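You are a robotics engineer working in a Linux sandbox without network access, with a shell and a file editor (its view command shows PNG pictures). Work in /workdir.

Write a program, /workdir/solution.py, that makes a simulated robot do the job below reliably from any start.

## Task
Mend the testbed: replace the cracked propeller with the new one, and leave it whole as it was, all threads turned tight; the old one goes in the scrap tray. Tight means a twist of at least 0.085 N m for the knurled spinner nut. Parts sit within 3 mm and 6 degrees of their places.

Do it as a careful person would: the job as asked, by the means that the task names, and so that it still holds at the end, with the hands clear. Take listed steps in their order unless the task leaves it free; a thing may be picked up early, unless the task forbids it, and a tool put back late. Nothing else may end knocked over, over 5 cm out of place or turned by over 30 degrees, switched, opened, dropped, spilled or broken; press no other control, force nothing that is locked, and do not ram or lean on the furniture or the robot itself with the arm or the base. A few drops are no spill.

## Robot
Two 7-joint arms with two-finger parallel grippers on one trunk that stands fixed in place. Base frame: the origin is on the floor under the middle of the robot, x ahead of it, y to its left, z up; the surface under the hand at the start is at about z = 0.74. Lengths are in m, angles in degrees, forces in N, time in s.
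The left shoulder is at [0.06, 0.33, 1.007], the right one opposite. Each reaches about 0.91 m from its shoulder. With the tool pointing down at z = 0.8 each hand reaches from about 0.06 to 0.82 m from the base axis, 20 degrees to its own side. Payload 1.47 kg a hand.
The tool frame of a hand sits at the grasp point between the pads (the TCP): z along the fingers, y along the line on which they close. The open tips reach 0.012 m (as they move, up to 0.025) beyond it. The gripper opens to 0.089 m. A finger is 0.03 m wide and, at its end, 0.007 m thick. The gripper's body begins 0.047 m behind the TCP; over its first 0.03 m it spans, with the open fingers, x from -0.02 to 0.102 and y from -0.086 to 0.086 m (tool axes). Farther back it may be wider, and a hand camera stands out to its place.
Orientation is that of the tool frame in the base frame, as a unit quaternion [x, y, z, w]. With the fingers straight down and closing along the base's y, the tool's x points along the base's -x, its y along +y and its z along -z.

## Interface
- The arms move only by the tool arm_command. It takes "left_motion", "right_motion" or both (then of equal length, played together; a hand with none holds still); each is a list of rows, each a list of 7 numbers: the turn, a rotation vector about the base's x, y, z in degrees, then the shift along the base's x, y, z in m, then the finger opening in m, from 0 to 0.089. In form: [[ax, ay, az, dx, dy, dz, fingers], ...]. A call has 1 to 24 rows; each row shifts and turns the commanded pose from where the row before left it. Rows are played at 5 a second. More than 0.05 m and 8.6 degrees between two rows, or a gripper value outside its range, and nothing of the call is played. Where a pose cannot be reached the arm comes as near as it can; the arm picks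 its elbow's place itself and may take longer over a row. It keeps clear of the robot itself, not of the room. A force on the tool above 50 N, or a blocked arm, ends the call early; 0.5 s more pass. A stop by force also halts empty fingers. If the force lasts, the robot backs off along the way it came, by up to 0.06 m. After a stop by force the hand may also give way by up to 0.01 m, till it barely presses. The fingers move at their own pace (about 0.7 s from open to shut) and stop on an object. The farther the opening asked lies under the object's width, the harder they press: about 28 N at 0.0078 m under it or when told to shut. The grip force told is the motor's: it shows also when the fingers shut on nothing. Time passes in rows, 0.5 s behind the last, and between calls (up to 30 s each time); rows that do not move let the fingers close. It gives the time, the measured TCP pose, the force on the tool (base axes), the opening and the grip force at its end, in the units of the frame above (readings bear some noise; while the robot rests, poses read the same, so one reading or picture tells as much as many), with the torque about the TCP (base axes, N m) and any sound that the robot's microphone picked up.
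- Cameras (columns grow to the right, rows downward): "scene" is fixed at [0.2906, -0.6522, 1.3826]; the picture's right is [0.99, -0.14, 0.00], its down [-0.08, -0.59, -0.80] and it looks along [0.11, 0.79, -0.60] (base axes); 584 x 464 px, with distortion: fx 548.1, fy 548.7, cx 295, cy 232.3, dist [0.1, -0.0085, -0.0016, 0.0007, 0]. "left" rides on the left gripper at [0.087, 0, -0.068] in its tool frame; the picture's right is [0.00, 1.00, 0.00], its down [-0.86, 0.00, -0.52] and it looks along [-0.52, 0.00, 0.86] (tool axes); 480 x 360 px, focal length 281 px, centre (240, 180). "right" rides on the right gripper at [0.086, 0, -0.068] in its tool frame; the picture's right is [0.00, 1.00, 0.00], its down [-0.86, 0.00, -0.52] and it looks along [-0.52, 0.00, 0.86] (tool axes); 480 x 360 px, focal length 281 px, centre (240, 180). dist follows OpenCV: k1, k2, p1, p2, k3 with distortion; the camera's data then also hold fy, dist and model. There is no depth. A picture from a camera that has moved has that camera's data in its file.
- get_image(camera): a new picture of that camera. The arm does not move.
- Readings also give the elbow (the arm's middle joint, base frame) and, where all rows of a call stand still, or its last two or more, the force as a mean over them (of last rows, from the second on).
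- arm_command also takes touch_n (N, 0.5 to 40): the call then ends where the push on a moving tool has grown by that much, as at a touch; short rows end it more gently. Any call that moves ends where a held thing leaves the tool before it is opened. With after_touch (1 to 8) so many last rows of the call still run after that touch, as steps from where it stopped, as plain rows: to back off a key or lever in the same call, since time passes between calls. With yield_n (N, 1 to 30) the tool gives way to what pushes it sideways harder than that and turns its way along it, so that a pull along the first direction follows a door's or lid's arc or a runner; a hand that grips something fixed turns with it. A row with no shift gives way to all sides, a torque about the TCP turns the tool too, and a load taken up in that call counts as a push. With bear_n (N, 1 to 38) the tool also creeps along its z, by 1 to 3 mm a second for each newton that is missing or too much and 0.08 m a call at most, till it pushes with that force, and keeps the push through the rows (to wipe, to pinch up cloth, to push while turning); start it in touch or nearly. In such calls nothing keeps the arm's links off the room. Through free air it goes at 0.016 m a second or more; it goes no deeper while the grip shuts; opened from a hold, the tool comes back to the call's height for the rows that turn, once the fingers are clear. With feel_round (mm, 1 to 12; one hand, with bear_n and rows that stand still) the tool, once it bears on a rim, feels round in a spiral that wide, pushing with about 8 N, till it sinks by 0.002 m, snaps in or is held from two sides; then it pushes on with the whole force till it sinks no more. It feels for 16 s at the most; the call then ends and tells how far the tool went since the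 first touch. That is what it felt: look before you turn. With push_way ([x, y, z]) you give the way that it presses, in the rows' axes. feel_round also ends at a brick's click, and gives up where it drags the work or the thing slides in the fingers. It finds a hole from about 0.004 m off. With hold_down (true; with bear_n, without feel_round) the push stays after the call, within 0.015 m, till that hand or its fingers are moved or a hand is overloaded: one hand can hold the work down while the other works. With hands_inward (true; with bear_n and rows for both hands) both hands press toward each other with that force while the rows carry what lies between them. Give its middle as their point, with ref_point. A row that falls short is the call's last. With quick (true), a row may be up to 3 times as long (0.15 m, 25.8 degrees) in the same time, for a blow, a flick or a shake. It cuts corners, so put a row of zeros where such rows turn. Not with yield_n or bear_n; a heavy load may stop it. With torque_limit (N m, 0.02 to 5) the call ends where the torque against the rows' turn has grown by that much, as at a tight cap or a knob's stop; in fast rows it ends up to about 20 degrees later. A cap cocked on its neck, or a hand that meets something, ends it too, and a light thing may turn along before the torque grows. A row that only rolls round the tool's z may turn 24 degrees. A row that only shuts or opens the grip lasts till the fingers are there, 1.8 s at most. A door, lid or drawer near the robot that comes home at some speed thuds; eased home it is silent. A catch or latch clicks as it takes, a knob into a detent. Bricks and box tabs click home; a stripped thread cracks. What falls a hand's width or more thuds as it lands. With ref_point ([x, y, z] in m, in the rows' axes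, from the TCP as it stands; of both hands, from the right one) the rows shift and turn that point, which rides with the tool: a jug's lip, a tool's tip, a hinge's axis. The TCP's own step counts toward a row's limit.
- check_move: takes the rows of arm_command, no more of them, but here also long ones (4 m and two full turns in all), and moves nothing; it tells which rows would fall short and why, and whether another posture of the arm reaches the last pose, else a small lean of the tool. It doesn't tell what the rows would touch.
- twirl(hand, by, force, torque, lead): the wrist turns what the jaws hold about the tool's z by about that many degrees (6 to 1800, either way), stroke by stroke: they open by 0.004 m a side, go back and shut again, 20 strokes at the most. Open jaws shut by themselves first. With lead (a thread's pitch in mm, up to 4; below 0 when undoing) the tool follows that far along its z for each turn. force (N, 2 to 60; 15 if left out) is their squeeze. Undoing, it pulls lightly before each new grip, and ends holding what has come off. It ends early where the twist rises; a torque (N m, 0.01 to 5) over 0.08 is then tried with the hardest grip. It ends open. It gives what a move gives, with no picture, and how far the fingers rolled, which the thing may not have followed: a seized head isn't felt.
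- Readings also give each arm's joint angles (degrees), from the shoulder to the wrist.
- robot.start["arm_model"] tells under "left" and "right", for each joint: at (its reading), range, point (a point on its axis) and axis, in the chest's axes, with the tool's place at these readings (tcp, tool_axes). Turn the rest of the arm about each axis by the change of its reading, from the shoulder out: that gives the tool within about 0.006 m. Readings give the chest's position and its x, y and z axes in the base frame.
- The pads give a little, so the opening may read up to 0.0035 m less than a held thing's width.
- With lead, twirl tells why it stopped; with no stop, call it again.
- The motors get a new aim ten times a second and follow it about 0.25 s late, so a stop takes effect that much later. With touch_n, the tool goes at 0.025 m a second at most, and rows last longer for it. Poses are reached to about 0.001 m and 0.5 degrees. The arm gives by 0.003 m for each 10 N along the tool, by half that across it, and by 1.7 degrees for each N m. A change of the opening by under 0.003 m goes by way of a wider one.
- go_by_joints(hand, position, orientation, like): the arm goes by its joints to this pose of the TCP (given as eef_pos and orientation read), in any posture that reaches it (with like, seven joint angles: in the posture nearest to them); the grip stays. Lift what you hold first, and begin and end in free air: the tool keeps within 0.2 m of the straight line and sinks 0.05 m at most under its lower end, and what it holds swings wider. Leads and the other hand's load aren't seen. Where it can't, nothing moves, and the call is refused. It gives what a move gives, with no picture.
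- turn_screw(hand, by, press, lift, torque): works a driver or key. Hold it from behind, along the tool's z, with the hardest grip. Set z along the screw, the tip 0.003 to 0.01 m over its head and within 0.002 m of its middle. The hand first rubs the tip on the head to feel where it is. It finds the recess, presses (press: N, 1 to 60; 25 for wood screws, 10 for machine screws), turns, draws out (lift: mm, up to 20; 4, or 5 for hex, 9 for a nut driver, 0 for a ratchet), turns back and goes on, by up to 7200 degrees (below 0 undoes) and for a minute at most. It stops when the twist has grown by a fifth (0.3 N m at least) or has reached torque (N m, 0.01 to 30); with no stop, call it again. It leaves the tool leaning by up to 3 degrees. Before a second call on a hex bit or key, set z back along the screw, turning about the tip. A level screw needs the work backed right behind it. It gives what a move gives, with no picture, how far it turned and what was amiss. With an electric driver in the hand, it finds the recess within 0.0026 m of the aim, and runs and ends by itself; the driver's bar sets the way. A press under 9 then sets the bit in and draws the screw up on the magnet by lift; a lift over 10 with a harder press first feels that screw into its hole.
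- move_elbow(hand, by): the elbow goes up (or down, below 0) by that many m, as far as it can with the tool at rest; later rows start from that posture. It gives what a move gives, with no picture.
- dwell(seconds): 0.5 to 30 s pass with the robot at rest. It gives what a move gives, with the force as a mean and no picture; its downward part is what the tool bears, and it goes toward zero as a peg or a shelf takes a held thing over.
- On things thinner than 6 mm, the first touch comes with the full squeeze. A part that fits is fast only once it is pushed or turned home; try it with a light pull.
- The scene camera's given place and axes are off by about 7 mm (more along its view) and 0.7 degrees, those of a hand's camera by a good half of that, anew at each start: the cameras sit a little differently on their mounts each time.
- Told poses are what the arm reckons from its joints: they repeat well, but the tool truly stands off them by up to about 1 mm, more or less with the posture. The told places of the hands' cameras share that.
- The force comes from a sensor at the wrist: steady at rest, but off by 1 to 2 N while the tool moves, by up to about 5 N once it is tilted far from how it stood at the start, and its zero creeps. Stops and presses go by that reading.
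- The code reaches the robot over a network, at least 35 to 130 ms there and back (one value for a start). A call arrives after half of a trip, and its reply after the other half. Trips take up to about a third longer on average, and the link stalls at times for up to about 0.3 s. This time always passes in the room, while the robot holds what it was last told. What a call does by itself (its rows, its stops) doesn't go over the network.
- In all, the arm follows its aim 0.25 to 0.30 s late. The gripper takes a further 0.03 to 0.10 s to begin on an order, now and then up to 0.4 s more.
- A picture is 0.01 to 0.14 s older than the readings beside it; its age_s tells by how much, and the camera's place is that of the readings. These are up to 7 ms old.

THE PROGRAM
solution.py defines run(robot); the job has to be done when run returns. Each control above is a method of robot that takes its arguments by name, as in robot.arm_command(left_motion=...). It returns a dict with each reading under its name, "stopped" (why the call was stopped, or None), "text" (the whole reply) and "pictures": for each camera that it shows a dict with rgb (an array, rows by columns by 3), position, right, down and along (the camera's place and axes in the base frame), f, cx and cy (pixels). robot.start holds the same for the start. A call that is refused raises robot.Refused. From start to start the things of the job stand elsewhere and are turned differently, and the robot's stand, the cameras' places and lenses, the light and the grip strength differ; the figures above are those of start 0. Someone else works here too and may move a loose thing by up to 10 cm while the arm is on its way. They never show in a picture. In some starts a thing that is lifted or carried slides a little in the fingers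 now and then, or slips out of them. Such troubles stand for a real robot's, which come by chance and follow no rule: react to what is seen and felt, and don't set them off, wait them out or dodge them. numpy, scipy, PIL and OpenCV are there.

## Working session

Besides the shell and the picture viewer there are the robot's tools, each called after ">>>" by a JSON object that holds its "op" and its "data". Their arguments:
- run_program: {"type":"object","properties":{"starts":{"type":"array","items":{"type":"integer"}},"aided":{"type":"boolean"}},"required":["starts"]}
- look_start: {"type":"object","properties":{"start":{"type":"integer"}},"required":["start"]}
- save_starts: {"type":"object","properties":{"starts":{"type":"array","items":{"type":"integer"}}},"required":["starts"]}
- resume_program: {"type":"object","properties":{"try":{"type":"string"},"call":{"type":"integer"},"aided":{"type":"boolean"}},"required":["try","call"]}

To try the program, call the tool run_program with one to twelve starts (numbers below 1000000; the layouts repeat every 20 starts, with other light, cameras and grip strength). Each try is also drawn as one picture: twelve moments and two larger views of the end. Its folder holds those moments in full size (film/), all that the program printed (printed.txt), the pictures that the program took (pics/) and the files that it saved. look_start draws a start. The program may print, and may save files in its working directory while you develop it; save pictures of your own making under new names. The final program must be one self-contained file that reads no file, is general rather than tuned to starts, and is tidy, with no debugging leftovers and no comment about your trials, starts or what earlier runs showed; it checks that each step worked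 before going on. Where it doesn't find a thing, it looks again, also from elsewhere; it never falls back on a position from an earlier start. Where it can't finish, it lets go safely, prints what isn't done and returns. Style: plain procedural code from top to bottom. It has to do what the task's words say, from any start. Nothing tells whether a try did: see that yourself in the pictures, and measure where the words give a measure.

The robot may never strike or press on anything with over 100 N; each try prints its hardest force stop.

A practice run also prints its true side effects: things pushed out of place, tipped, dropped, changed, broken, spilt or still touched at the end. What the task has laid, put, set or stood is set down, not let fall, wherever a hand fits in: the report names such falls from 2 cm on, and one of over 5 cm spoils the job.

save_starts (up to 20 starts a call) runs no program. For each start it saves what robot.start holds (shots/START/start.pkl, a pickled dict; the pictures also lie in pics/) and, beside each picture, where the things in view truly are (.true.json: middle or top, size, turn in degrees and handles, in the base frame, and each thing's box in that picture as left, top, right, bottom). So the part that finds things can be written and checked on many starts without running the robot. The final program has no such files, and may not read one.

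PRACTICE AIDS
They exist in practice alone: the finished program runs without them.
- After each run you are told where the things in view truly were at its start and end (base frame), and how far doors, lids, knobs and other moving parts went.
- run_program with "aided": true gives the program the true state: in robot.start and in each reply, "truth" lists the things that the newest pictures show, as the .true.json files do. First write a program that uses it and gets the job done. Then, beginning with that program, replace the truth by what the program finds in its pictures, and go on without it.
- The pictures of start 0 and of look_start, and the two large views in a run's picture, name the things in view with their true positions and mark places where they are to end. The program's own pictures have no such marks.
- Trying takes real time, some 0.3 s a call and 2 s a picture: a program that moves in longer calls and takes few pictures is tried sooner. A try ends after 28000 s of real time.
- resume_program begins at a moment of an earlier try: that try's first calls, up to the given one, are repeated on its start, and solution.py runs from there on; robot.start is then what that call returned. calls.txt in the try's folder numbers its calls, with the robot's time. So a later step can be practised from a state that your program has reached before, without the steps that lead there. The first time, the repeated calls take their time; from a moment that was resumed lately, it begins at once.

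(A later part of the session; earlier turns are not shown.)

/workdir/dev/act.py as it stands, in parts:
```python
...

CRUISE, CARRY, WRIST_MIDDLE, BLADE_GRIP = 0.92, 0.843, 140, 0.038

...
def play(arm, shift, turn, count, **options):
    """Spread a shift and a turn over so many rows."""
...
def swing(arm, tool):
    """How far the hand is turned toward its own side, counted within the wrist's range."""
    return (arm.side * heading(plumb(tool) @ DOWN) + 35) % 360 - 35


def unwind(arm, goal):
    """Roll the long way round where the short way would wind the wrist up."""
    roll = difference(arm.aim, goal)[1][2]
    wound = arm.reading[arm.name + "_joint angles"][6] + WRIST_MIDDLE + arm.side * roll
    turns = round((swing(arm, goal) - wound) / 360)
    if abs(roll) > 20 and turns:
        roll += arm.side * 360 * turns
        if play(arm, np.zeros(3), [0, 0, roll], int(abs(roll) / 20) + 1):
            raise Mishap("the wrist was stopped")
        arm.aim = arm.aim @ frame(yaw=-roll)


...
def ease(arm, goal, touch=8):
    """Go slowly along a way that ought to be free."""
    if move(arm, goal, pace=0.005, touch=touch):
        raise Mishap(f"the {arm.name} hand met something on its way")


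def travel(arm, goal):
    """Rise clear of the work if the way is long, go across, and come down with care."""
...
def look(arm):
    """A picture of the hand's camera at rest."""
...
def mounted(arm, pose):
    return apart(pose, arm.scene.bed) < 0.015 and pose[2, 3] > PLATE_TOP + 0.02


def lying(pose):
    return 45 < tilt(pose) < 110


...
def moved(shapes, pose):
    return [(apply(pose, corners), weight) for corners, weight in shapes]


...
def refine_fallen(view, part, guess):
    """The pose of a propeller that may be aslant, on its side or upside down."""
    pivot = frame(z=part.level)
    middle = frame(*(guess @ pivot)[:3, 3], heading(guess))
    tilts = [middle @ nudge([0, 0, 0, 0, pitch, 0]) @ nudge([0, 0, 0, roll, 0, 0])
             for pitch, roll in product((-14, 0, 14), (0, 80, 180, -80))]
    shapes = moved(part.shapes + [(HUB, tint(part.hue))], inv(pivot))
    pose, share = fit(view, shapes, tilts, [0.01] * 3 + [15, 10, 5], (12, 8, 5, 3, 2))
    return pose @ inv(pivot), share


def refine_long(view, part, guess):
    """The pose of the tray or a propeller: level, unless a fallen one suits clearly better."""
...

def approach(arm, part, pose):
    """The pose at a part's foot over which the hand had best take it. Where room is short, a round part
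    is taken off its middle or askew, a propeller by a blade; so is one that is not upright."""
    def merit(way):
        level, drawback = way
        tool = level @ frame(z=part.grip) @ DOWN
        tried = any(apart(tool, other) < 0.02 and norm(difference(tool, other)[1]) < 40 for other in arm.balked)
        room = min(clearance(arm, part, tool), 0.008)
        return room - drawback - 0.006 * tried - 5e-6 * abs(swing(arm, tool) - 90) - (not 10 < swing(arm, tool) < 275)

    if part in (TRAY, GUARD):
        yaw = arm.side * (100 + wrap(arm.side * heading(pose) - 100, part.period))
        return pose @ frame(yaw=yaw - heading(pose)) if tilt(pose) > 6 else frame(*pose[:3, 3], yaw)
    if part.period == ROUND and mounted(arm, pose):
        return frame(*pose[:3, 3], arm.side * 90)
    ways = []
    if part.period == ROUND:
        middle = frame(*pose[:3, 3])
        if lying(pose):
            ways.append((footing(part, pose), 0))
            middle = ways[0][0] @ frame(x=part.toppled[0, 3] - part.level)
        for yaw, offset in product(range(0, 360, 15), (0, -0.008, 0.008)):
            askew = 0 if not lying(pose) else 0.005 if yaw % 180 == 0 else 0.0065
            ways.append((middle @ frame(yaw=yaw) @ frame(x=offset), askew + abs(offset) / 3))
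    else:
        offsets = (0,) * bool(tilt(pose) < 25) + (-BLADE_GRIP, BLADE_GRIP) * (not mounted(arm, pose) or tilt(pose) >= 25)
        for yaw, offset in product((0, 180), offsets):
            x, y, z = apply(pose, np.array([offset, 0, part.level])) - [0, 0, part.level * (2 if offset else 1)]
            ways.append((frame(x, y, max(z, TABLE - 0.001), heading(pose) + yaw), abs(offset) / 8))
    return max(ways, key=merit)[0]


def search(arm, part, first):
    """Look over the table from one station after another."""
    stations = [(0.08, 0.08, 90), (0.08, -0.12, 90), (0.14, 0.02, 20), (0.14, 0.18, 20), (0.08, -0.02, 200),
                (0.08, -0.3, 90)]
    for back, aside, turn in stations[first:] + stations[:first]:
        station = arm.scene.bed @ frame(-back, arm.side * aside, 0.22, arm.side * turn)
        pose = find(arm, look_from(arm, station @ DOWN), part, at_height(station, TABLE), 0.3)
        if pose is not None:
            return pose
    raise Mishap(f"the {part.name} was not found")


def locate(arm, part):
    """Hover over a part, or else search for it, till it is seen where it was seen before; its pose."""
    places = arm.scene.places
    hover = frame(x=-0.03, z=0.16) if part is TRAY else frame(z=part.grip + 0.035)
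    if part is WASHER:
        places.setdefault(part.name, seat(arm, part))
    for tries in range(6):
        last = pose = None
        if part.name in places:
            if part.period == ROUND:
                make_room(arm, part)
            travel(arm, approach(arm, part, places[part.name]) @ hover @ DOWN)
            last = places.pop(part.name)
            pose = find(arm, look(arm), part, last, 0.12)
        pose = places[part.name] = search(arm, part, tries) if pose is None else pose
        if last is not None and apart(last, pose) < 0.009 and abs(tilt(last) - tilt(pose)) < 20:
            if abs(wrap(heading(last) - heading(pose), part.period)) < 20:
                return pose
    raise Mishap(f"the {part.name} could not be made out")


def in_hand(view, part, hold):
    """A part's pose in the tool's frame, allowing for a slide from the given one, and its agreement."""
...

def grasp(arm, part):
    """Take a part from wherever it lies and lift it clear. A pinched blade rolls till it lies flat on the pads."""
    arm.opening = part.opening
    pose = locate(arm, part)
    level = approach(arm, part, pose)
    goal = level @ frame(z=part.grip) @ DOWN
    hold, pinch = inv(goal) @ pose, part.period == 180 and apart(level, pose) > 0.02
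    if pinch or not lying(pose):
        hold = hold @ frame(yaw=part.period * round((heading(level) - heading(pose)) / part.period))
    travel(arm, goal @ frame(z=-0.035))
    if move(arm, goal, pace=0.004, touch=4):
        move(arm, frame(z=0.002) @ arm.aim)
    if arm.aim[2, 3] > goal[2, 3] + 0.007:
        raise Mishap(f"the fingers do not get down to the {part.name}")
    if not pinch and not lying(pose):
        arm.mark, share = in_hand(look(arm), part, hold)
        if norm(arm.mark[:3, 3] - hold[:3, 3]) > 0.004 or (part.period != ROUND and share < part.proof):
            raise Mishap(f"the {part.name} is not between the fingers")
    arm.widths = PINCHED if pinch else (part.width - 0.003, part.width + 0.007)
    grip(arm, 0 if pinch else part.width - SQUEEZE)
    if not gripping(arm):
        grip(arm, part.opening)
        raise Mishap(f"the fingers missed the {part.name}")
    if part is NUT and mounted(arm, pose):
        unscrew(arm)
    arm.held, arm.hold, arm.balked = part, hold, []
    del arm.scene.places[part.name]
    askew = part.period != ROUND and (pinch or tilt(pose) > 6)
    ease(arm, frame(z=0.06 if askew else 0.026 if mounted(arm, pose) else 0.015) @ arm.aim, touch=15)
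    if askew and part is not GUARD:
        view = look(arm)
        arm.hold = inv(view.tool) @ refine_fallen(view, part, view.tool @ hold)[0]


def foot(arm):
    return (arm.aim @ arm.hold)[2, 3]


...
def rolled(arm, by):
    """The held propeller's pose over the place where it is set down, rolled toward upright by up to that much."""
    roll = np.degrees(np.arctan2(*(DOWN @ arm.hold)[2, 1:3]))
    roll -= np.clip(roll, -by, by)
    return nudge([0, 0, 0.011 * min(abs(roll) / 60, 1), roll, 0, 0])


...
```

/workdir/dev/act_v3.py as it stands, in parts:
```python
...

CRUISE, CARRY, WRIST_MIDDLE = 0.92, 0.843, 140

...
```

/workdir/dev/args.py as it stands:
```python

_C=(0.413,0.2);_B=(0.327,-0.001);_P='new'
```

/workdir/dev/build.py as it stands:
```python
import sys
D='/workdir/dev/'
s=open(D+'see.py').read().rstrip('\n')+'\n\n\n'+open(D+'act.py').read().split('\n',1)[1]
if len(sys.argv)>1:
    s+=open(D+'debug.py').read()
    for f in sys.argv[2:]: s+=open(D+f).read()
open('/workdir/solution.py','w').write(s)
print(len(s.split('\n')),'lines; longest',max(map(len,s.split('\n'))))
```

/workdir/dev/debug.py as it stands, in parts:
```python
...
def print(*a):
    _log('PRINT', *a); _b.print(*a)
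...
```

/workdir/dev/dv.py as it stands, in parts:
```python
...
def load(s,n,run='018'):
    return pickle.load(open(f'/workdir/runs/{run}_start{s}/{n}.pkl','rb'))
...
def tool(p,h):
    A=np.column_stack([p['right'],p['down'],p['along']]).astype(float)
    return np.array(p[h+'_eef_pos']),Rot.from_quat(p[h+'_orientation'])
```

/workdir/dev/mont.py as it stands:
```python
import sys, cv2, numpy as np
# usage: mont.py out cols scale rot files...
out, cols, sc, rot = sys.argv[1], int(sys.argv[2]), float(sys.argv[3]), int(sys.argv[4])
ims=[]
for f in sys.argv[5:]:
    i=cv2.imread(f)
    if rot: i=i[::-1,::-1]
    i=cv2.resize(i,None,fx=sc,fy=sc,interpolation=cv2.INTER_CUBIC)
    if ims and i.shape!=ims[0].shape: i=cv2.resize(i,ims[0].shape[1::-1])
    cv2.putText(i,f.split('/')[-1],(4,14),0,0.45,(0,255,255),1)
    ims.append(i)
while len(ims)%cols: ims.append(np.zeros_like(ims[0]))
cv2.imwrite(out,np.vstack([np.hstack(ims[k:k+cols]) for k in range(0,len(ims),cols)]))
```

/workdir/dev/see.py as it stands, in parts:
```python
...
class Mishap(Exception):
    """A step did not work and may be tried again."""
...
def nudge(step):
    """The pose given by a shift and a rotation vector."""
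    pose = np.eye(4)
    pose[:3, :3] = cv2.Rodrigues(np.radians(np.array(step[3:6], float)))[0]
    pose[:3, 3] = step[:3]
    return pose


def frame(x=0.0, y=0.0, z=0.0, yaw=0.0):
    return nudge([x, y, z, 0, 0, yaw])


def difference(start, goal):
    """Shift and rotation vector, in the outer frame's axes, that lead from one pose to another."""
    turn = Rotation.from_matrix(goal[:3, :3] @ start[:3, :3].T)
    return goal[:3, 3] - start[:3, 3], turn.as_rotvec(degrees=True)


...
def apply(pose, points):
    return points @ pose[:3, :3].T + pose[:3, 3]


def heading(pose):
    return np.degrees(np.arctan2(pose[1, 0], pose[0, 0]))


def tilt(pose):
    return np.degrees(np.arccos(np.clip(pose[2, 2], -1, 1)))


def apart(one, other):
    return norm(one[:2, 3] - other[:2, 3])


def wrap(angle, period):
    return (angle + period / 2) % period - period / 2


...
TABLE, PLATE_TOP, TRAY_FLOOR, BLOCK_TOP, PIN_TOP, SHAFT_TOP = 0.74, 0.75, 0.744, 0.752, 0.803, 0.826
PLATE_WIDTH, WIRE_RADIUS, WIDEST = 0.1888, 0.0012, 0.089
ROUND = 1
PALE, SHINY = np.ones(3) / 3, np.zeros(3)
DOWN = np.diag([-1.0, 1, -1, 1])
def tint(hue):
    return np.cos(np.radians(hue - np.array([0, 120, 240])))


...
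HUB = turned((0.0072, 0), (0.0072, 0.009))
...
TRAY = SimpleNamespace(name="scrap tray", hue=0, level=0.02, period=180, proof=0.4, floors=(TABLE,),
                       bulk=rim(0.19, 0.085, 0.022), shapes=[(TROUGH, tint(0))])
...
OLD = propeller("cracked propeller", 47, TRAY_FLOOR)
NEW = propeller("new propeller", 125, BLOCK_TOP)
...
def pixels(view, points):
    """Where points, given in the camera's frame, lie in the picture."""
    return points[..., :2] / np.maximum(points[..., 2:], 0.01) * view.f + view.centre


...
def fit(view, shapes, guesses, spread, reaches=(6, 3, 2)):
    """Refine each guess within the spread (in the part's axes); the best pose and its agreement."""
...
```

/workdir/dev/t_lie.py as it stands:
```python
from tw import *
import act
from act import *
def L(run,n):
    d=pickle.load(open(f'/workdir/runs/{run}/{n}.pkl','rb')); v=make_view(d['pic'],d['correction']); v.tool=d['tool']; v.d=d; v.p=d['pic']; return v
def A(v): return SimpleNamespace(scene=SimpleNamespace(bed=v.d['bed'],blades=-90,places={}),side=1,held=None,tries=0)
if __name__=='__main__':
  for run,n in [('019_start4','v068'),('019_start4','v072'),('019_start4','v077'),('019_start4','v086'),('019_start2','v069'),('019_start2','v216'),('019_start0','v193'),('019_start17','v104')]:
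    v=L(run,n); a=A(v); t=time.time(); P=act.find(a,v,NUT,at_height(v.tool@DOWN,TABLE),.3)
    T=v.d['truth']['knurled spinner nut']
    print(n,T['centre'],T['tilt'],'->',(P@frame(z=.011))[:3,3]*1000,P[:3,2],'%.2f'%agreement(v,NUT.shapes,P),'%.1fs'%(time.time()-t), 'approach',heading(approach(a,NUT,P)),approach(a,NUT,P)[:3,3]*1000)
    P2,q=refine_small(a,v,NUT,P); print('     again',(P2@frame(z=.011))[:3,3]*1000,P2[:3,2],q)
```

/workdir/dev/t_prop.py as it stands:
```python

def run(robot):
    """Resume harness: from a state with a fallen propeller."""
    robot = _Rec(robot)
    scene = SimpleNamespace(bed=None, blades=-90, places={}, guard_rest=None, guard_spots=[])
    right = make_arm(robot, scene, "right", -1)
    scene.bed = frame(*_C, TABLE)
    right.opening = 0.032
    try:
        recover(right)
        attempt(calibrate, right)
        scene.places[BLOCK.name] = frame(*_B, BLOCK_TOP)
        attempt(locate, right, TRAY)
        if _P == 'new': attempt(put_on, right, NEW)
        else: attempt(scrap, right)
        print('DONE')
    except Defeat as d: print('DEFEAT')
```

View /tmp/m.png

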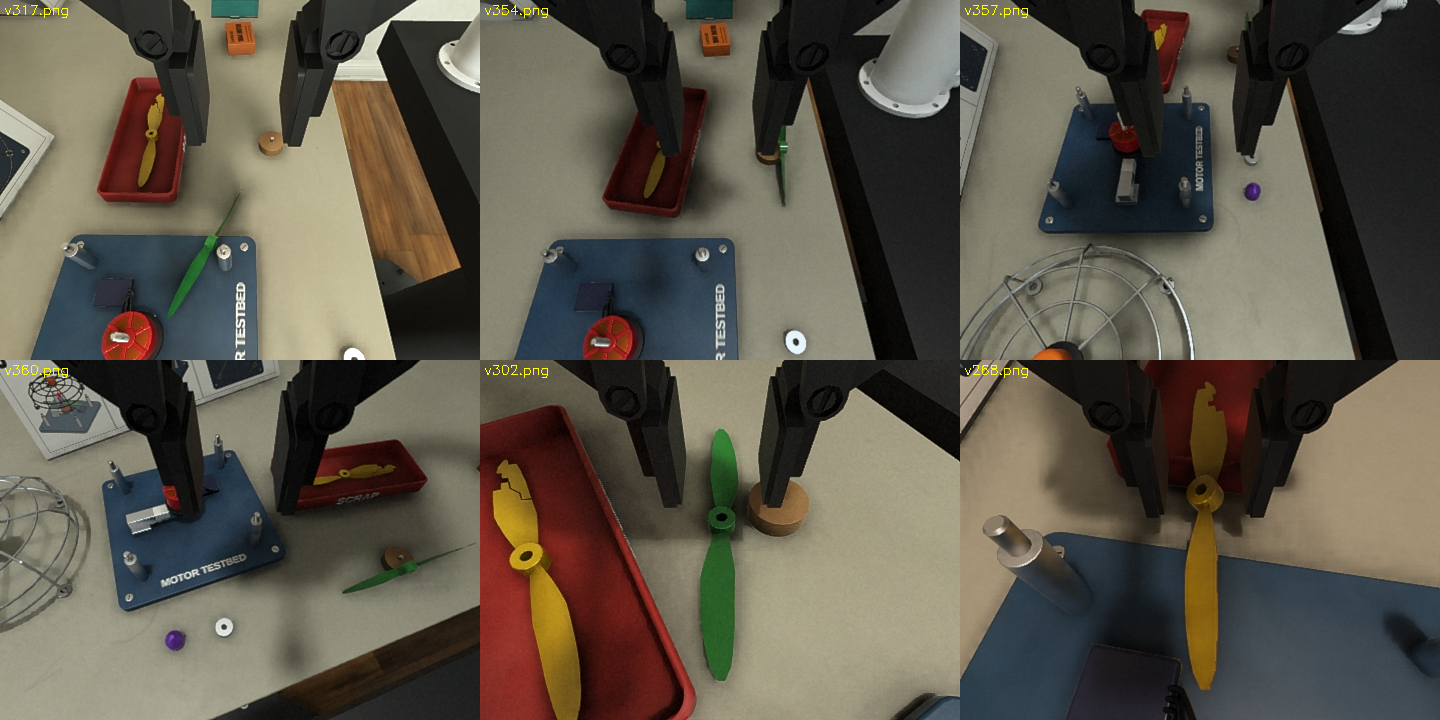

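```bash
cd /workdir; python3 dev/mont.py /tmp/m.png 3 1 1 runs/030_start3/v{035,039,048,060,064,070}.png
```

```text
(no output)
```

View /tmp/m.png

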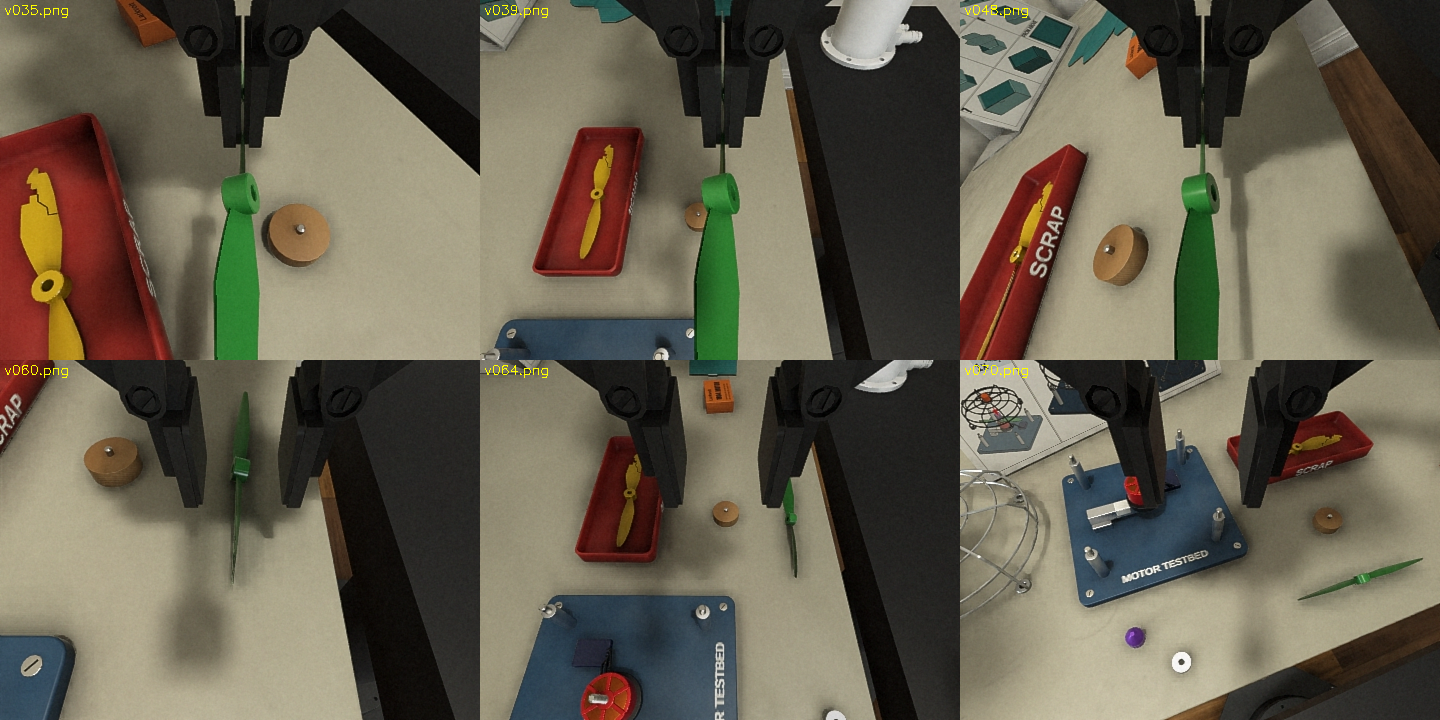

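```bash
cd /workdir/dev; cat > ed.py <<'E'
class F:
    def __init__(s,n): s.n=n; s.s=open(n).read()
    def rep(s,a,b,n=1):
        assert s.s.count(a)==n,(s.s.count(a),a)
        s.s=s.s.replace(a,b); open(s.n,'w').write(s.s)
    def cut(s,start,end,new):
        i=s.s.index(start); j=s.s.index(end,i); s.s=s.s[:i]+new+s.s[j:]; open(s.n,'w').write(s.s)
E
python3 - <<'E'
from ed import F
a=F('act.py')
a.rep("CRUISE, CARRY, WRIST_MIDDLE, BLADE_GRIP = 0.92, 0.843, 140, 0.038","CRUISE, CARRY, WRIST_MIDDLE = 0.92, 0.843, 140")
a.rep('''def approach(arm, part, pose):''','''def pressed(pose, blade):
    """The pose to which the pads roll a propeller, till its hub (0) or a blade (1, -1) lies flat on them."""
    turn = wrap(90 - roll(pose) - blade * BLADE_TWIST, 180) if blade else -roll(pose)
    return pose @ frame(z=NEW.level) @ nudge([0, 0, 0, turn, 0, 0]) @ frame(z=-NEW.level)


def approach(arm, part, pose):''')
a.cut("        offsets = (0,) *","    return max(ways, key=merit)[0]",'''        blades = (-1, 1) if tilt(pose) > 25 else (0,) if mounted(arm, pose) else (0, -1, 1)
        for yaw, blade in product((0, 180), blades):
            x, y, z = apply(pose, np.array([blade * BLADE_GRIP, 0, part.level]))
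            level = frame(x, y, max(z - part.level * (1 + abs(blade)), TABLE - 0.001), heading(pose) + yaw)
            ways.append((level, 7e-5 * abs(roll(pressed(pose, blade)))))
''')
a.cut("def grasp(","    travel(arm, goal @ frame(z=-0.035))",'''def grasp(arm, part):
    """Take a part from wherever it lies and lift it clear."""
    arm.opening = part.opening
    pose = locate(arm, part)
    level = approach(arm, part, pose)
    if part.period != ROUND or not lying(pose):
        pose = pose @ frame(yaw=part.period * round((heading(level) - heading(pose)) / part.period))
    goal, blade = level @ frame(z=part.grip) @ DOWN, round((inv(pose) @ level)[0, 3] / BLADE_GRIP)
    hold = inv(goal) @ (pressed(pose, blade) if part in (OLD, NEW) else pose)
''')
a.rep('''    if not pinch and not lying(pose):
        arm.mark, share = in_hand(look(arm), part, hold)
''','''    if not blade and not lying(pose):
        arm.mark, share = in_hand(look(arm), part, inv(goal) @ pose)
''')
a.rep("PINCHED if pinch else","PINCHED if blade else")
a.rep("0 if pinch else","0 if blade else")
a.cut("    askew = part.period != ROUND and (pinch","def foot(",'''    aslant = part.period != ROUND and tilt(pose) > 6
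    ease(arm, frame(z=0.06 if aslant else 0.026 if mounted(arm, pose) else 0.015) @ arm.aim, touch=15)


''')
a.rep('''    roll = np.degrees(np.arctan2(*(DOWN @ arm.hold)[2, 1:3]))
    roll -= np.clip(roll, -by, by)
    return nudge([0, 0, 0.011 * min(abs(roll) / 60, 1), roll, 0, 0])''','''    rest = roll(DOWN @ arm.hold) - np.clip(roll(DOWN @ arm.hold), -by, by)
    return nudge([0, 0, 0.011 * min(abs(rest) / 60, 1), rest, 0, 0])''')
a.rep('''    roll = difference(arm.aim, goal)[1][2]
    wound = arm.reading[arm.name + "_joint angles"][6] + WRIST_MIDDLE + arm.side * roll
    turns = round((swing(arm, goal) - wound) / 360)
    if abs(roll) > 20 and turns:
        roll += arm.side * 360 * turns
        if play(arm, np.zeros(3), [0, 0, roll], int(abs(roll) / 20) + 1):
            raise Mishap("the wrist was stopped")
        arm.aim = arm.aim @ frame(yaw=-roll)''','''    yaw = difference(arm.aim, goal)[1][2]
    wound = arm.reading[arm.name + "_joint angles"][6] + WRIST_MIDDLE + arm.side * yaw
    turns = round((swing(arm, goal) - wound) / 360)
    if abs(yaw) > 20 and turns:
        yaw += arm.side * 360 * turns
        if play(arm, np.zeros(3), [0, 0, yaw], int(abs(yaw) / 20) + 1):
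            raise Mishap("the wrist was stopped")
        arm.aim = arm.aim @ frame(yaw=-yaw)''')
a.rep('''    tilts = [middle @ nudge([0, 0, 0, 0, pitch, 0]) @ nudge([0, 0, 0, roll, 0, 0])
             for pitch, roll in product(''','''    tilts = [middle @ nudge([0, 0, 0, 0, pitch, 0]) @ nudge([0, 0, 0, turn, 0, 0])
             for pitch, turn in product(''')
s=F('see.py')
s.rep('''def apart(''','''def roll(pose):
    return np.degrees(np.arctan2(pose[2, 1], pose[2, 2]))


def apart(''')
s.rep("PLATE_WIDTH, WIRE_RADIUS, WIDEST = 0.1888, 0.0012, 0.089","PLATE_WIDTH, WIRE_RADIUS, WIDEST, BLADE_GRIP, BLADE_TWIST = 0.1888, 0.0012, 0.089, 0.038, 19")
E
python3 build.py debug t_prop.py args.py
```

```text
1154 lines; longest 309
```

>>> {"op": "resume_program", "data": {"try": "029_start3", "call": 215, "aided": true}}

```text
start 3: the program ran to its end; ended at 742 s after 145 calls; force stops 0; side effects: none; picture: runs/031_start3/film.png
truly, at the start (base frame, m): new propeller middle [0.327, -0.001, 0.756], turned -102.0 degrees; thick washer middle [0.413, 0.2, 0.815], turned -90.0 degrees; wire guard middle [0.413, 0.2, 0.833], turned -90.0 degrees; knurled spinner nut middle [0.413, 0.2, 0.83], turned -90.0 degrees; cracked propeller middle [0.413, 0.2, 0.806], turned -90.0 degrees; scrap top [0.448, -0.03, 0.744], turned -90.0 degrees; scrap tray middle [0.448, -0.03, 0.751], turned -90.0 degrees; propeller block middle [0.327, -0.001, 0.748], turned -102.0 degrees; testbed leaflet middle [0.696, 0.223, 0.873], turned -70.0 degrees; motor carton middle [0.338, -0.24, 0.75], turned -84.0 degrees
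truly, at the end (base frame, m): new propeller middle [0.413, 0.2, 0.806], turned -90.0 degrees; wire guard middle [0.432, 0.416, 0.781], turned -90.0 degrees; knurled spinner nut middle [0.272, 0.25, 0.751], turned 112.0 degrees; cracked propeller middle [0.448, -0.029, 0.748], turned -90.0 degrees; scrap top [0.448, -0.03, 0.744], turned -90.0 degrees; propeller block middle [0.327, -0.001, 0.748], turned -102.0 degrees; scrap tray middle [0.448, -0.03, 0.751], turned -90.0 degrees; testbed leaflet middle [0.696, 0.223, 0.873], turned -70.0 degrees; blue plug middle [0.365, 0.637, 0.746], turned -180.0 degrees; green plug middle [0.31, 0.67, 0.746], turned -180.0 degrees; yellow plug middle [0.475, 0.62, 0.746], turned -180.0 degrees; red plug middle [0.42, 0.682, 0.746], turned -180.0 degrees
truly, parts that move: teal mailer left inner wall turns from 90 (shut) to 0 (open) degrees: -0 at the start, -0 to -0 on the way, -0 at the end; teal mailer left wall top turns from 90 (shut) to 0 (open) degrees: -0 at the start, -0 to -0 on the way, -0 at the end; teal mailer left outer wall turns from 90 (shut) to 0 (open) degrees: -0 at the start, -0 to -0 on the way, -0 at the end; teal mailer left front ear turns from 90 (shut) to 0 (open) degrees: -0 at the start, -0 to -0 on the way, -0 at the end; teal mailer left back ear turns from 90 (shut) to 0 (open) degrees: 0 at the start, 0 to 0 on the way, 0 at the end
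DONE
```

```bash
cd /workdir/runs; cat > ../dev/short.sh <<'E'
#!/bin/bash
d=$(ls -d /workdir/runs/*/ | tail -1); [ -n "$1" ] && d=/workdir/runs/$1
grep -v "way yaw\| axis v\|check \[\|   -> \| insert \| set_down \| reachable \| free_spots \| search \| grasp " $d/out.txt | sed 's/stopped in row/row/; s/ propeller//; s/arm_command//; s/(right hand): //' | cut -c1-150
E
chmod +x ../dev/short.sh; ../dev/short.sh
```

```text
   0.0 #0 recover right
 493.4 #3 calibrate right
 506.3    find v016 scrap tray (0.4473 -0.0294 0.7398 y90.2 t0.2) err [-0.7  0.6 -0.2] y0.2 q 0.75 0.3s
 512.6    find v020 scrap tray (0.4475 -0.0287 0.7399 y90.0 t0.4) err [-0.5  1.4 -0.1] y-0.0 q 0.98 0.1s
 517.4    find v024 new (0.3573 -0.0092 0.7476 y64.1 t179.3) err [-0.7 -1.3 -0.9] y0.1 TRUE t180 q 0.77 1.6s
 530.6    find v029 new (0.3574 -0.0076 0.7486 y64.3 t178.6) err [-0.7  0.3  0.1] y0.3 TRUE t180 q 0.61 1.5s
 539.5    PINCH w 0.002 (0.3535 -0.0058 0.8056 y-115.7 t109.0) err [-0.7  0.3 -0.9] y0.3 TRUE t112 hold [38.  -4.3 19.9]
 560.8    hand v046 new d [ 1.2 -0.1  1.7] [ 1.  16.8  0.2] q 0.34 (0.2428 0.0082 0.7780 y-80.4 t74.3) err [ 1.1  1.7 -2.8] y7.6 TRUE t76
 566.2    #49  [0.2347, -0.032, 0.7662] w 0.002 F [-0.1, -0.9, 0.8] ['row 12 touch'] 
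 581.7    find v058 new None q 0.00 2.4s
 589.1    find v062 new None q 0.00 2.5s
 594.3    #63  [0.3328, 0.3065, 0.9605] w 0.032 F [0.0, 0.3, -0.2] ['right hand out of reach, approached as far as the arm can: row 5 (row 5: the arm 
 594.3    miss [-0.6 14.3 -0.5] [0. 0. 0.] F [0.0, 0.3, -0.2] goal (0.3322 0.3208 0.9600 y-90.0 t0.0) [59, 65, 43, 21, -39, 99, -16]
 595.4    find v065 new None q 0.00 1.2s
 600.2    find v068 new (0.2534 0.0048 0.7471 y90.4 t105.2) err [ 1.1 -2.3 -2.1] y0.4 TRUE t75 q 0.66 1.6s
 613.1    find v073 new None q 0.00 3.0s
 621.3    #75  [0.3288, 0.3101, 0.958] w 0.032 F [-0.1, 0.0, -0.5] ['right hand out of reach, approached as far as the arm can: row 10 (row 10: the ar
 621.3    miss [ 3.4 10.7  2. ] [-0.2  0.1  0. ] F [-0.1, 0.0, -0.5] goal (0.3322 0.3208 0.9600 y-90.0 t0.0) [-105, -66, 136, 21, 40, 99, -30]
 622.4    find v077 new None q 0.00 1.3s
 627.5    find v080 new (0.2413 0.0132 0.7561 y90.5 t74.4) err [-2.4  6.2  9.3] y0.5 TRUE t75 q 0.45 1.5s
 639.3    find v085 new None q 0.00 2.4s
 647.5    find v089 new None q 0.00 1.3s
 651.6    find v092 new (0.2431 0.0060 0.7470 y88.1 t75.3) err [-0.6 -0.9  0.1] y-1.9 TRUE t75 q 0.67 2.1s
 665.9    #96  [0.2489, 0.0447, 0.7649] w 0.032 F [0.3, 0.2, -0.2] ['row 9 touch'] 
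 670.9    PINCH w 0.002 (0.2432 0.0060 0.8081 y-91.9 t71.3) err [-0.6  0.1  1.5] y0.1 TRUE t70 hold [-37.6  -4.3  18.8]
 690.2    hand v112 new d [ 6.1 -0.7  4.5] [-0.7  8.1  0.1] q 0.27 (0.2656 0.0132 0.7739 y-85.6 t35.7) err [ 1.2  8.  -4.5] y0.4 TRUE t35
 696.0    #115  [0.2534, 0.0408, 0.7665] w 0.002 F [-0.1, -0.3, 0.3] ['row 14 touch'] 
 711.1    find v124 new (0.2649 0.0066 0.7397 y91.0 t0.3) err [-0.1 -0.4  0.2] y-0.0 q 0.86 1.4s
 718.3    hand v129 new d [ 0.2  0.  -1. ] [-0.1  0.1  0.1] q 0.71 (0.2647 0.0068 0.7402 y-89.0 t0.2) err [-0.3 -0.2  0.7] y-0.0
 729.4    hand v135 new d [ 0.3  0.1 -1.3] [-0.4  0.4  0.1] q 0.74 (0.4115 0.1998 0.8446 y-90.0 t0.5) err [ 0.5 -0.2  0.1] y0.0
 733.0    hand v139 new d [-0.  0. -0.] [-0.3  0.   0. ] q 0.74 (0.4125 0.2006 0.8315 y-90.0 t0.4) err [-0.6  0.6  1. ] y0.0
 739.0    #141  [0.4129, 0.2005, 0.8276] w 0.0145 F [0.3, -0.3, 0.0] ['row 21 touch'] 
 741.9    find v145 new (0.4124 0.2005 0.8026 y90.0 t0.5) err [-0.6  0.5  1.1] y-0.0 q 0.88 2.1s
 741.9 PRINT DONE
```

```bash
cd /workdir/dev; cat > t_side2.py <<'E'
from t_lie import *
import glob, sys, re
from multiprocessing import Pool
def fallen(view, part, guess, w, rolls, sp=15):
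    pivot = frame(z=part.level)
    shapes=[(c,w) for c,_ in part.shapes]+[(HUB,w)]
    middle = frame(*(guess @ pivot)[:3, 3], heading(guess))
    tilts = [middle @ nudge([0, 0, 0, 0, pitch, 0]) @ nudge([0, 0, 0, roll, 0, 0]) for pitch, roll in product((-14, 0, 14), rolls)]
    return fit(view, moved(shapes, inv(pivot)), tilts, [0.01] * 3 + [sp, 10, 5], (12, 8, 5, 3, 2))
def job(a):
    f,name=a
    part=NEW if name[0]=='n' else OLD
    run, n = f.split('/')[-2], f.split('/')[-1][:-4]
    v = L(run, n); T = v.d['truth'][name]; t = time.time()
    px=pixels(v,apply(inv(v.camera),np.array([T['centre']])))[0]
    if not (30<px[0]<450 and 20<px[1]<340): return None
    g = frame(*np.add(T['centre'],[0.003,-0.003,-0.006]),T['yaw']+2)
    s='%s %s %s t%3d d%.2f a%2.0f'%(run[:3]+run[9:], n, name[:1],T['tilt'],norm(v.camera[:3,3]-T['centre']),abs(wrap(heading(v.tool@DOWN)-T['yaw'],180)))
    for w in (tint(part.hue),SHINY):
      s+=' ||'
      for rolls in ((75,-75),(105,-105)):
        P,q=fallen(v,part,g,w,rolls)
        s+=' q%.2f e%2.0f t%3.0f'%(q,norm(P[:3,3]-T['centre'])*1000,tilt(P))
    return s
def cases():
    out=[]
    for d in sorted(glob.glob('../runs/029_*')+glob.glob('../runs/03[01]_*')):
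        seen={}
        for f in sorted(glob.glob(d+'/v*.pkl')):
            D=pickle.load(open(f,'rb'))
            for name in ('new propeller','cracked propeller'):
                T=D['truth'].get(name)
                if T and 50<T['tilt']<120 and D['held']!=name and norm(D['tool'][:3,3]-T['centre'])<0.33:
                    k=(name,T['tilt']//5,tuple(np.round(D['tool'][:3,3]*0.5,2)))
                    if k not in seen: seen[k]=1; out.append((f,name))
    return out
if __name__ == '__main__':
    with Pool(2) as p:
        for r in p.imap(job, cases()):
            if r: print(r)
E
python3 t_side2.py
```

```text
0290 v253 n t 75 d0.17 a 0 || q0.46 e 3 t 74 q0.46 e 3 t 74 || q0.63 e 3 t 71 q0.63 e 3 t 71
0290 v257 n t 75 d0.33 a24 || q0.56 e15 t 74 q0.56 e14 t 74 || q0.72 e 8 t 75 q0.71 e 9 t 75
0290 v263 n t 75 d0.36 a46 || q0.34 e 5 t 75 q0.34 e 5 t 75 || q0.61 e 6 t 74 q0.62 e 4 t 75
0290 v266 n t 75 d0.31 a46 || q0.57 e 5 t 73 q0.57 e 4 t107 || q0.76 e 6 t 76 q0.76 e 6 t 77
0295 v174 n t 90 d0.29 a24 || q0.65 e 8 t 92 q0.65 e 8 t 92 || q0.72 e 2 t 87 q0.71 e 9 t 92
0295 v177 n t 90 d0.40 a24 || q0.33 e11 t 91 q0.33 e 4 t 95 || q0.50 e21 t102 q0.55 e21 t130
0295 v180 n t 90 d0.34 a86 || q0.59 e 6 t 92 q0.59 e 5 t 93 || q0.60 e13 t 81 q0.61 e13 t 81
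0295 v183 n t 90 d0.33 a86 || q0.54 e 8 t 95 q0.55 e10 t 95 || q0.67 e 5 t 89 q0.67 e 5 t 93
0295 v187 n t 90 d0.29 a86 || q0.64 e15 t 92 q0.64 e14 t 92 || q0.71 e 7 t 91 q0.70 e 9 t 91
0295 v195 n t 90 d0.29 a24 || q0.64 e 7 t 92 q0.64 e 6 t 92 || q0.69 e 2 t 87 q0.69 e 4 t 87
0295 v204 n t 90 d0.33 a86 || q0.53 e 8 t 95 q0.54 e10 t 96 || q0.63 e 3 t 88 q0.64 e11 t 85
0295 v207 n t 90 d0.29 a86 || q0.63 e17 t 92 q0.63 e17 t 92 || q0.71 e 7 t 92 q0.72 e10 t 92
0295 v242 n t 90 d0.34 a86 || q0.62 e 7 t 92 q0.62 e 6 t 93 || q0.62 e15 t 81 q0.64 e15 t 86
0297 v209 n t 90 d0.35 a 3 || q0.55 e13 t 95 q0.55 e12 t 95 || q0.49 e 5 t 95 q0.52 e 6 t 74
0297 v215 n t 90 d0.35 a73 || q0.34 e10 t 89 q0.35 e13 t 90 || q0.56 e 4 t 85 q0.59 e 4 t 85
0297 v218 n t 90 d0.29 a73 || q0.61 e 7 t 91 q0.61 e 6 t 91 || q0.73 e14 t 86 q0.73 e 4 t 87
0299 v163 c t 66 d0.15 a 0 || q0.68 e 1 t 62 q0.67 e 1 t 62 || q0.73 e 2 t 63 q0.55 e 8 t112
0299 v167 c t 66 d0.32 a 0 || q0.75 e 2 t 62 q0.76 e 4 t 63 || q0.79 e10 t 62 q0.79 e11 t 62
0299 v172 c t 66 d0.13 a 2 || q0.56 e 3 t 66 q0.56 e 5 t 69 || q0.65 e 2 t 65 q0.47 e10 t114
0299 v180 c t 66 d0.18 a 2 || q0.60 e 5 t 63 q0.50 e36 t 72 || q0.66 e 3 t 63 q0.53 e 5 t118
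0299 v195 c t 66 d0.14 a 0 || q0.48 e11 t 66 q0.47 e 6 t115 || q0.50 e 1 t 62 q0.45 e17 t115
0299 v316 n t 90 d0.37 a18 || q0.48 e 2 t 89 q0.48 e 1 t 90 || q0.42 e 6 t 90 q0.43 e 7 t 97
0299 v322 n t 90 d0.40 a88 || q0.48 e 3 t 91 q0.49 e 5 t 92 || q0.50 e 4 t 96 q0.52 e 3 t 89
0299 v325 n t 90 d0.33 a88 || q0.56 e12 t 91 q0.56 e12 t 91 || q0.46 e15 t120 q0.57 e 5 t 91
0299 v367 n t 90 d0.15 a16 || q0.33 e 2 t 89 q0.33 e 2 t 90 || q0.26 e14 t 56 q0.27 e18 t132
0299 v386 n t 90 d0.12 a13 || q0.39 e 2 t 91 q0.39 e 3 t 91 || q0.45 e 3 t 91 q0.45 e 3 t 91
0303 v060 n t 75 d0.18 a 2 || q0.26 e 1 t 75 q0.25 e19 t 77 || q0.49 e18 t103 q0.49 e18 t104
0303 v064 n t 75 d0.35 a 2 || q0.41 e 9 t 76 q0.41 e 4 t102 || q0.62 e 2 t 91 q0.62 e 4 t 89
0303 v070 n t 75 d0.35 a72 || q0.67 e 4 t 74 q0.68 e 3 t105 || q0.80 e 4 t 76 q0.78 e 5 t 77
0313 v058 n t 75 d0.17 a 0 || q0.23 e 2 t 75 q0.21 e 4 t103 || q0.40 e27 t102 q0.42 e35 t103
0313 v062 n t 75 d0.35 a 0 || q0.41 e12 t 74 q0.37 e 3 t 99 || q0.61 e 4 t 91 q0.56 e 3 t 97
0313 v068 n t 75 d0.35 a70 || q0.66 e 3 t 74 q0.66 e 3 t 75 || q0.76 e 3 t 75 q0.78 e 6 t 76
0313 v073 n t 75 d0.13 a 0 || q0.36 e 3 t 74 q0.35 e 5 t 74 || q0.52 e30 t 67 q0.46 e 8 t 76
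0313 v085 n t 75 d0.18 a 0 || q0.22 e 6 t 75 q0.22 e17 t 77 || q0.42 e17 t106 q0.41 e25 t105
0313 v092 n t 75 d0.29 a70 || q0.67 e 2 t104 q0.67 e 2 t104 || q0.78 e 9 t104 q0.81 e13 t 75
```

```bash
cd /workdir/dev; python3 - <<'E'
from ed import F
a=F('act.py')
a.rep('''    """The pose of a propeller that may be aslant, on its side or upside down."""''','''    """The pose of a propeller that may be aslant, upside down or on its side. There it looks alike either
    way up, but it can rest only with its top leaning upward."""''')
a.rep('''    return pose @ inv(pivot), share


def refine_long''','''    return pose @ nudge([0, 0, 0, 180 if 95 < tilt(pose) < 125 else 0, 0, 0]) @ inv(pivot), share


def refine_long''')
a.rep('''def approach(arm, part, pose):''','''def facing(arm, yaw, period):
    """Of the turns that are alike, the one at which the wrist is most free."""
    return arm.side * (100 + wrap(arm.side * yaw - 100, period))


def approach(arm, part, pose):''')
a.rep("        yaw = arm.side * (100 + wrap(arm.side * heading(pose) - 100, part.period))\n","        yaw = facing(arm, heading(pose), part.period)\n")
a.rep('''def search(arm, part, first):''','''def hover(arm, part, pose):
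    """The tool's pose from which a part is best seen; a propeller on its side is seen from across."""
    if part in (OLD, NEW) and lying(pose):
        return frame(*pose[:3, 3], facing(arm, heading(pose) + 90, 180)) @ frame(z=0.11) @ DOWN
    return approach(arm, part, pose) @ (frame(x=-0.03, z=0.16) if part is TRAY else frame(z=part.grip + 0.035)) @ DOWN


def search(arm, part, first):''')
a.rep("    hover = frame(x=-0.03, z=0.16) if part is TRAY else frame(z=part.grip + 0.035)\n","")
a.rep("travel(arm, approach(arm, part, places[part.name]) @ hover @ DOWN)","travel(arm, hover(arm, part, places[part.name]))")
E
echo "
_C=(0.513,0.05);_B=(0.396,-0.169);_P='new'" > args.py; python3 build.py debug t_prop.py args.py
```

```text
1166 lines; longest 309
```

>>> {"op": "resume_program", "data": {"try": "029_start5", "call": 169, "aided": true}}

```text
start 5: the program ran to its end; ended at 550 s after 80 calls; force stops 0; side effects: none; picture: runs/032_start5/film.png
truly, at the start (base frame, m): new propeller middle [0.396, -0.169, 0.756], turned -123.0 degrees; thick washer middle [0.513, 0.05, 0.815], turned -90.0 degrees; wire guard middle [0.513, 0.05, 0.833], turned -90.0 degrees; knurled spinner nut middle [0.513, 0.05, 0.83], turned -90.0 degrees; cracked propeller middle [0.513, 0.05, 0.806], turned -90.0 degrees; scrap top [0.548, -0.18, 0.744], turned -90.0 degrees; propeller block middle [0.396, -0.169, 0.748], turned -123.0 degrees; scrap tray middle [0.548, -0.18, 0.751], turned -90.0 degrees; motor carton middle [0.438, -0.39, 0.75], turned -84.0 degrees; teal mailer left inner wall middle [0.449, -0.499, 0.741], turned to -0.0 degrees (shut 90.0, open 0.0)
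truly, at the end (base frame, m): new propeller middle [0.513, 0.051, 0.806], turned -90.0 degrees; thick washer middle [0.337, 0.063, 0.744], turned -90.0 degrees; wire guard middle [0.533, 0.265, 0.781], turned -90.0 degrees; knurled spinner nut middle [0.372, 0.099, 0.751], turned 112.0 degrees; cracked propeller middle [0.549, -0.179, 0.748], turned -90.0 degrees; scrap top [0.548, -0.18, 0.744], turned -90.0 degrees; scrap tray middle [0.548, -0.18, 0.751], turned -90.0 degrees; propeller block middle [0.396, -0.169, 0.748], turned -123.0 degrees; testbed leaflet middle [0.804, 0.014, 0.873], turned -99.0 degrees; green plug middle [0.41, 0.52, 0.746], turned -180.0 degrees; blue plug middle [0.465, 0.487, 0.746], turned -180.0 degrees; red plug middle [0.52, 0.532, 0.746], turned -180.0 degrees; yellow plug middle [0.575, 0.47, 0.746], turned -180.0 degrees
truly, parts that move: teal mailer left inner wall turns from 90 (shut) to 0 (open) degrees: -0 at the start, -0 to -0 on the way, -0 at the end; teal mailer left wall top turns from 90 (shut) to 0 (open) degrees: -0 at the start, -0 to -0 on the way, -0 at the end; teal mailer left outer wall turns from 90 (shut) to 0 (open) degrees: -0 at the start, -0 to -0 on the way, -0 at the end; teal mailer left back ear turns from 90 (shut) to 0 (open) degrees: 0 at the start, 0 to 0 on the way, 0 at the end
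DONE
```

```bash
cd /workdir/dev; ./short.sh; echo "
_C=(0.413,0.1);_B=(0.244,-0.087);_P='old'" > args.py; python3 build.py debug t_prop.py args.py
```

```text
   0.0 #0 recover right
 427.4 #3 calibrate right
 439.9    find v016 scrap tray (0.5498 -0.1797 0.7400 y90.2 t0.1) err [1.7 0.3 0. ] y0.2 q 0.77 0.3s
 446.3    find v020 scrap tray (0.5495 -0.1797 0.7401 y90.2 t0.6) err [1.5 0.4 0.1] y0.2 q 0.97 0.1s
 451.8    find v024 new (0.4593 -0.0312 0.7619 y67.2 t92.2) err [0.5 2.1 4.7] y1.2 TRUE t90 q 0.65 1.5s
 460.4    find v028 new (0.4583 -0.0322 0.7602 y67.3 t92.3) err [-0.5  1.2  3.1] y1.3 TRUE t90 q 0.60 1.1s
 478.0    PINCH w 0.002 (0.4587 -0.0319 0.8186 y-112.7 t71.4) err [1.5 0.2 1.1] y0.3 TRUE t70 hold [-37.   -4.3  26.4]
 498.3    hand v047 new d [ 5.  -0.5 -5.7] [-0.8 -1.8  0. ] q 0.29 (0.4495 -0.1383 0.7792 y-90.8 t35.1) err [-2.9  5.8  3.9] y1.2 TRUE t35
 503.3    #50  [0.445, -0.103, 0.7655] w 0.002 F [-0.4, 0.7, 0.7] ['row 9 touch'] 
 518.6    find v059 new (0.4550 -0.1441 0.7398 y86.0 t0.4) err [ 1.  -1.1  0.3] y-0.0 q 0.90 1.7s
 526.0    hand v064 new d [ 0.2 -0.  -0.6] [ 0.  -0.2  0. ] q 0.79 (0.4549 -0.1437 0.7400 y-94.0 t0.3) err [ 0.9 -0.7  0.5] y-0.0
 536.4    hand v070 new d [ 0.3  0.1 -0.8] [-0.4 -0.1  0. ] q 0.75 (0.5142 0.0506 0.8439 y-89.8 t0.4) err [ 1.2 -0.4 -0.6] y0.2
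 540.0    hand v074 new d [-0.   0.  -0.1] [-0.2  0.1  0. ] q 0.75 (0.5145 0.0497 0.8315 y-89.8 t0.6) err [ 1.4 -0.3  0. ] y0.2
 546.1    #76  [0.5146, 0.05, 0.8275] w 0.0144 F [-0.6, 0.9, 0.6] ['row 21 touch'] 
 549.4    find v080 new (0.5144 0.0503 0.8021 y-89.8 t0.2) err [ 1.4 -0.7  0.6] y0.2 q 0.89 1.8s
 549.4 PRINT DONE
1166 lines; longest 309
```

>>> {"op": "resume_program", "data": {"try": "029_start14", "call": 138, "aided": true}}

```text
start 14: the program ran to its end; ended at 505 s after 74 calls; force stops 0; side effects: none; picture: runs/033_start14/film.png
truly, at the start (base frame, m): new propeller middle [0.244, -0.087, 0.756], turned -97.0 degrees; thick washer middle [0.413, 0.1, 0.815], turned -90.0 degrees; wire guard middle [0.413, 0.1, 0.833], turned -90.0 degrees; knurled spinner nut middle [0.413, 0.1, 0.83], turned -90.0 degrees; cracked propeller middle [0.413, 0.1, 0.806], turned -90.0 degrees; scrap top [0.448, -0.13, 0.744], turned -90.0 degrees; scrap tray middle [0.448, -0.13, 0.751], turned -90.0 degrees; propeller block middle [0.244, -0.087, 0.748], turned -97.0 degrees; testbed leaflet middle [0.681, -0.003, 0.873], turned -80.0 degrees; motor carton middle [0.338, -0.34, 0.75], turned -84.0 degrees
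truly, at the end (base frame, m): new propeller middle [0.244, -0.087, 0.756], turned -97.0 degrees; thick washer middle [0.249, 0.104, 0.744], turned -90.0 degrees; wire guard middle [0.433, 0.315, 0.781], turned -90.0 degrees; knurled spinner nut middle [0.292, 0.211, 0.751], turned 118.0 degrees; cracked propeller middle [0.455, -0.129, 0.748], turned 81.0 degrees; scrap top [0.444, -0.13, 0.744], turned -92.0 degrees; scrap tray middle [0.444, -0.13, 0.751], turned -92.0 degrees; propeller block middle [0.244, -0.087, 0.748], turned -97.0 degrees; testbed leaflet middle [0.681, -0.003, 0.873], turned -80.0 degrees; motor carton middle [0.338, -0.34, 0.75], turned -84.0 degrees; green plug middle [0.31, 0.57, 0.746], turned 180.0 degrees; blue plug middle [0.365, 0.537, 0.746], turned 180.0 degrees; red plug middle [0.42, 0.582, 0.746], turned 180.0 degrees; yellow plug middle [0.475, 0.52, 0.746], turned 180.0 degrees; teal mailer left inner wall middle [0.349, -0.449, 0.741], turned to -0.0 degrees (shut 90.0, open 0.0)
truly, parts that move: teal mailer left inner wall turns from 90 (shut) to 0 (open) degrees: -0 at the start, -0 to -0 on the way, -0 at the end; teal mailer left wall top turns from 90 (shut) to 0 (open) degrees: -0 at the start, -0 to -0 on the way, -0 at the end
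Mishap: the fingers do not get down to the cracked propeller
DONE
```

```bash
cd /workdir/dev; ./short.sh
```

```text
   0.0 #0 recover right
 375.4 #3 calibrate right
 387.0    find v016 scrap tray (0.4467 -0.1299 0.7394 y90.2 t0.1) err [-1.3  0.1 -0.6] y0.2 q 0.66 0.3s
 392.6    find v020 scrap tray (0.4465 -0.1293 0.7395 y90.0 t0.3) err [-1.4  0.8 -0.5] y-0.0 q 0.95 0.2s
 396.7    find v024 cracked (0.4253 -0.0225 0.7612 y122.7 t152.4) err [-0.3 -0.9 -3.8] y-0.3 TRUE t150 q 0.84 1.9s
 407.9    find v029 cracked (0.4246 -0.0215 0.7631 y122.8 t152.8) err [-0.8  0.  -1.9] y-0.2 TRUE t150 q 0.51 1.5s
 412.9    #31  [0.4444, -0.0543, 0.7864] w 0.0317 F [0.2, 0.1, 0.4] ['row 9 touch'] 
 413.7 PRINT Mishap: the fingers do not get down to the cracked
 413.7 #32 recover right
 434.3    find v040 cracked (0.4240 -0.0218 0.7655 y123.4 t153.1) err [-1.5 -0.2  0.4] y0.4 TRUE t150 q 0.74 1.4s
 450.7    PINCH w 0.0021 (0.4260 -0.0208 0.8229 y123.4 t108.9) err [-1.5 -1.2 -2.6] y-0.6 TRUE t109 hold [37.7 -4.3 12.4]
 457.5    find v050 scrap tray (0.4467 -0.1290 0.7394 y89.8 t0.2) err [-1.2  1.  -0.6] y-0.2 q 0.78 0.2s
 465.3    hand v054 cracked d [-1.4 -0.5 -2.4] [-0.5  6.1 -0.4] q 0.30 (0.4469 -0.1305 0.7871 y-89.1 t103.1) err [-0.7 -1.3 -0.9] y0.9 TRUE t104
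 470.8    #57  [0.4503, -0.1658, 0.7698] w 0.0021 F [0.2, -0.1, -0.2] ['row 11 touch'] 
 483.3    find v064 cracked (0.4539 -0.1296 0.7518 y82.3 t176.7) err [-1.4 -0.7 -0.7] y1.3 TRUE t180 q 0.84 2.5s
 496.8    find v069 cracked (0.4546 -0.1302 0.7523 y81.4 t177.6) err [-0.6 -1.3 -0.2] y0.4 TRUE t180 q 0.55 1.7s
 504.6    find v074 scrap tray (0.4432 -0.1290 0.7395 y88.3 t0.3) err [-0.8  1.1 -0.5] y0.3 q 0.83 0.2s
 504.6 PRINT DONE
```

```bash
cd /workdir/dev; echo "
_LEFT={'cracked propeller':2,'new propeller':3}; _RATE={'cracked propeller':5,'new propeller':4}" > args.py; python3 build.py debug slips.py args.py
```

```text
1176 lines; longest 309
```

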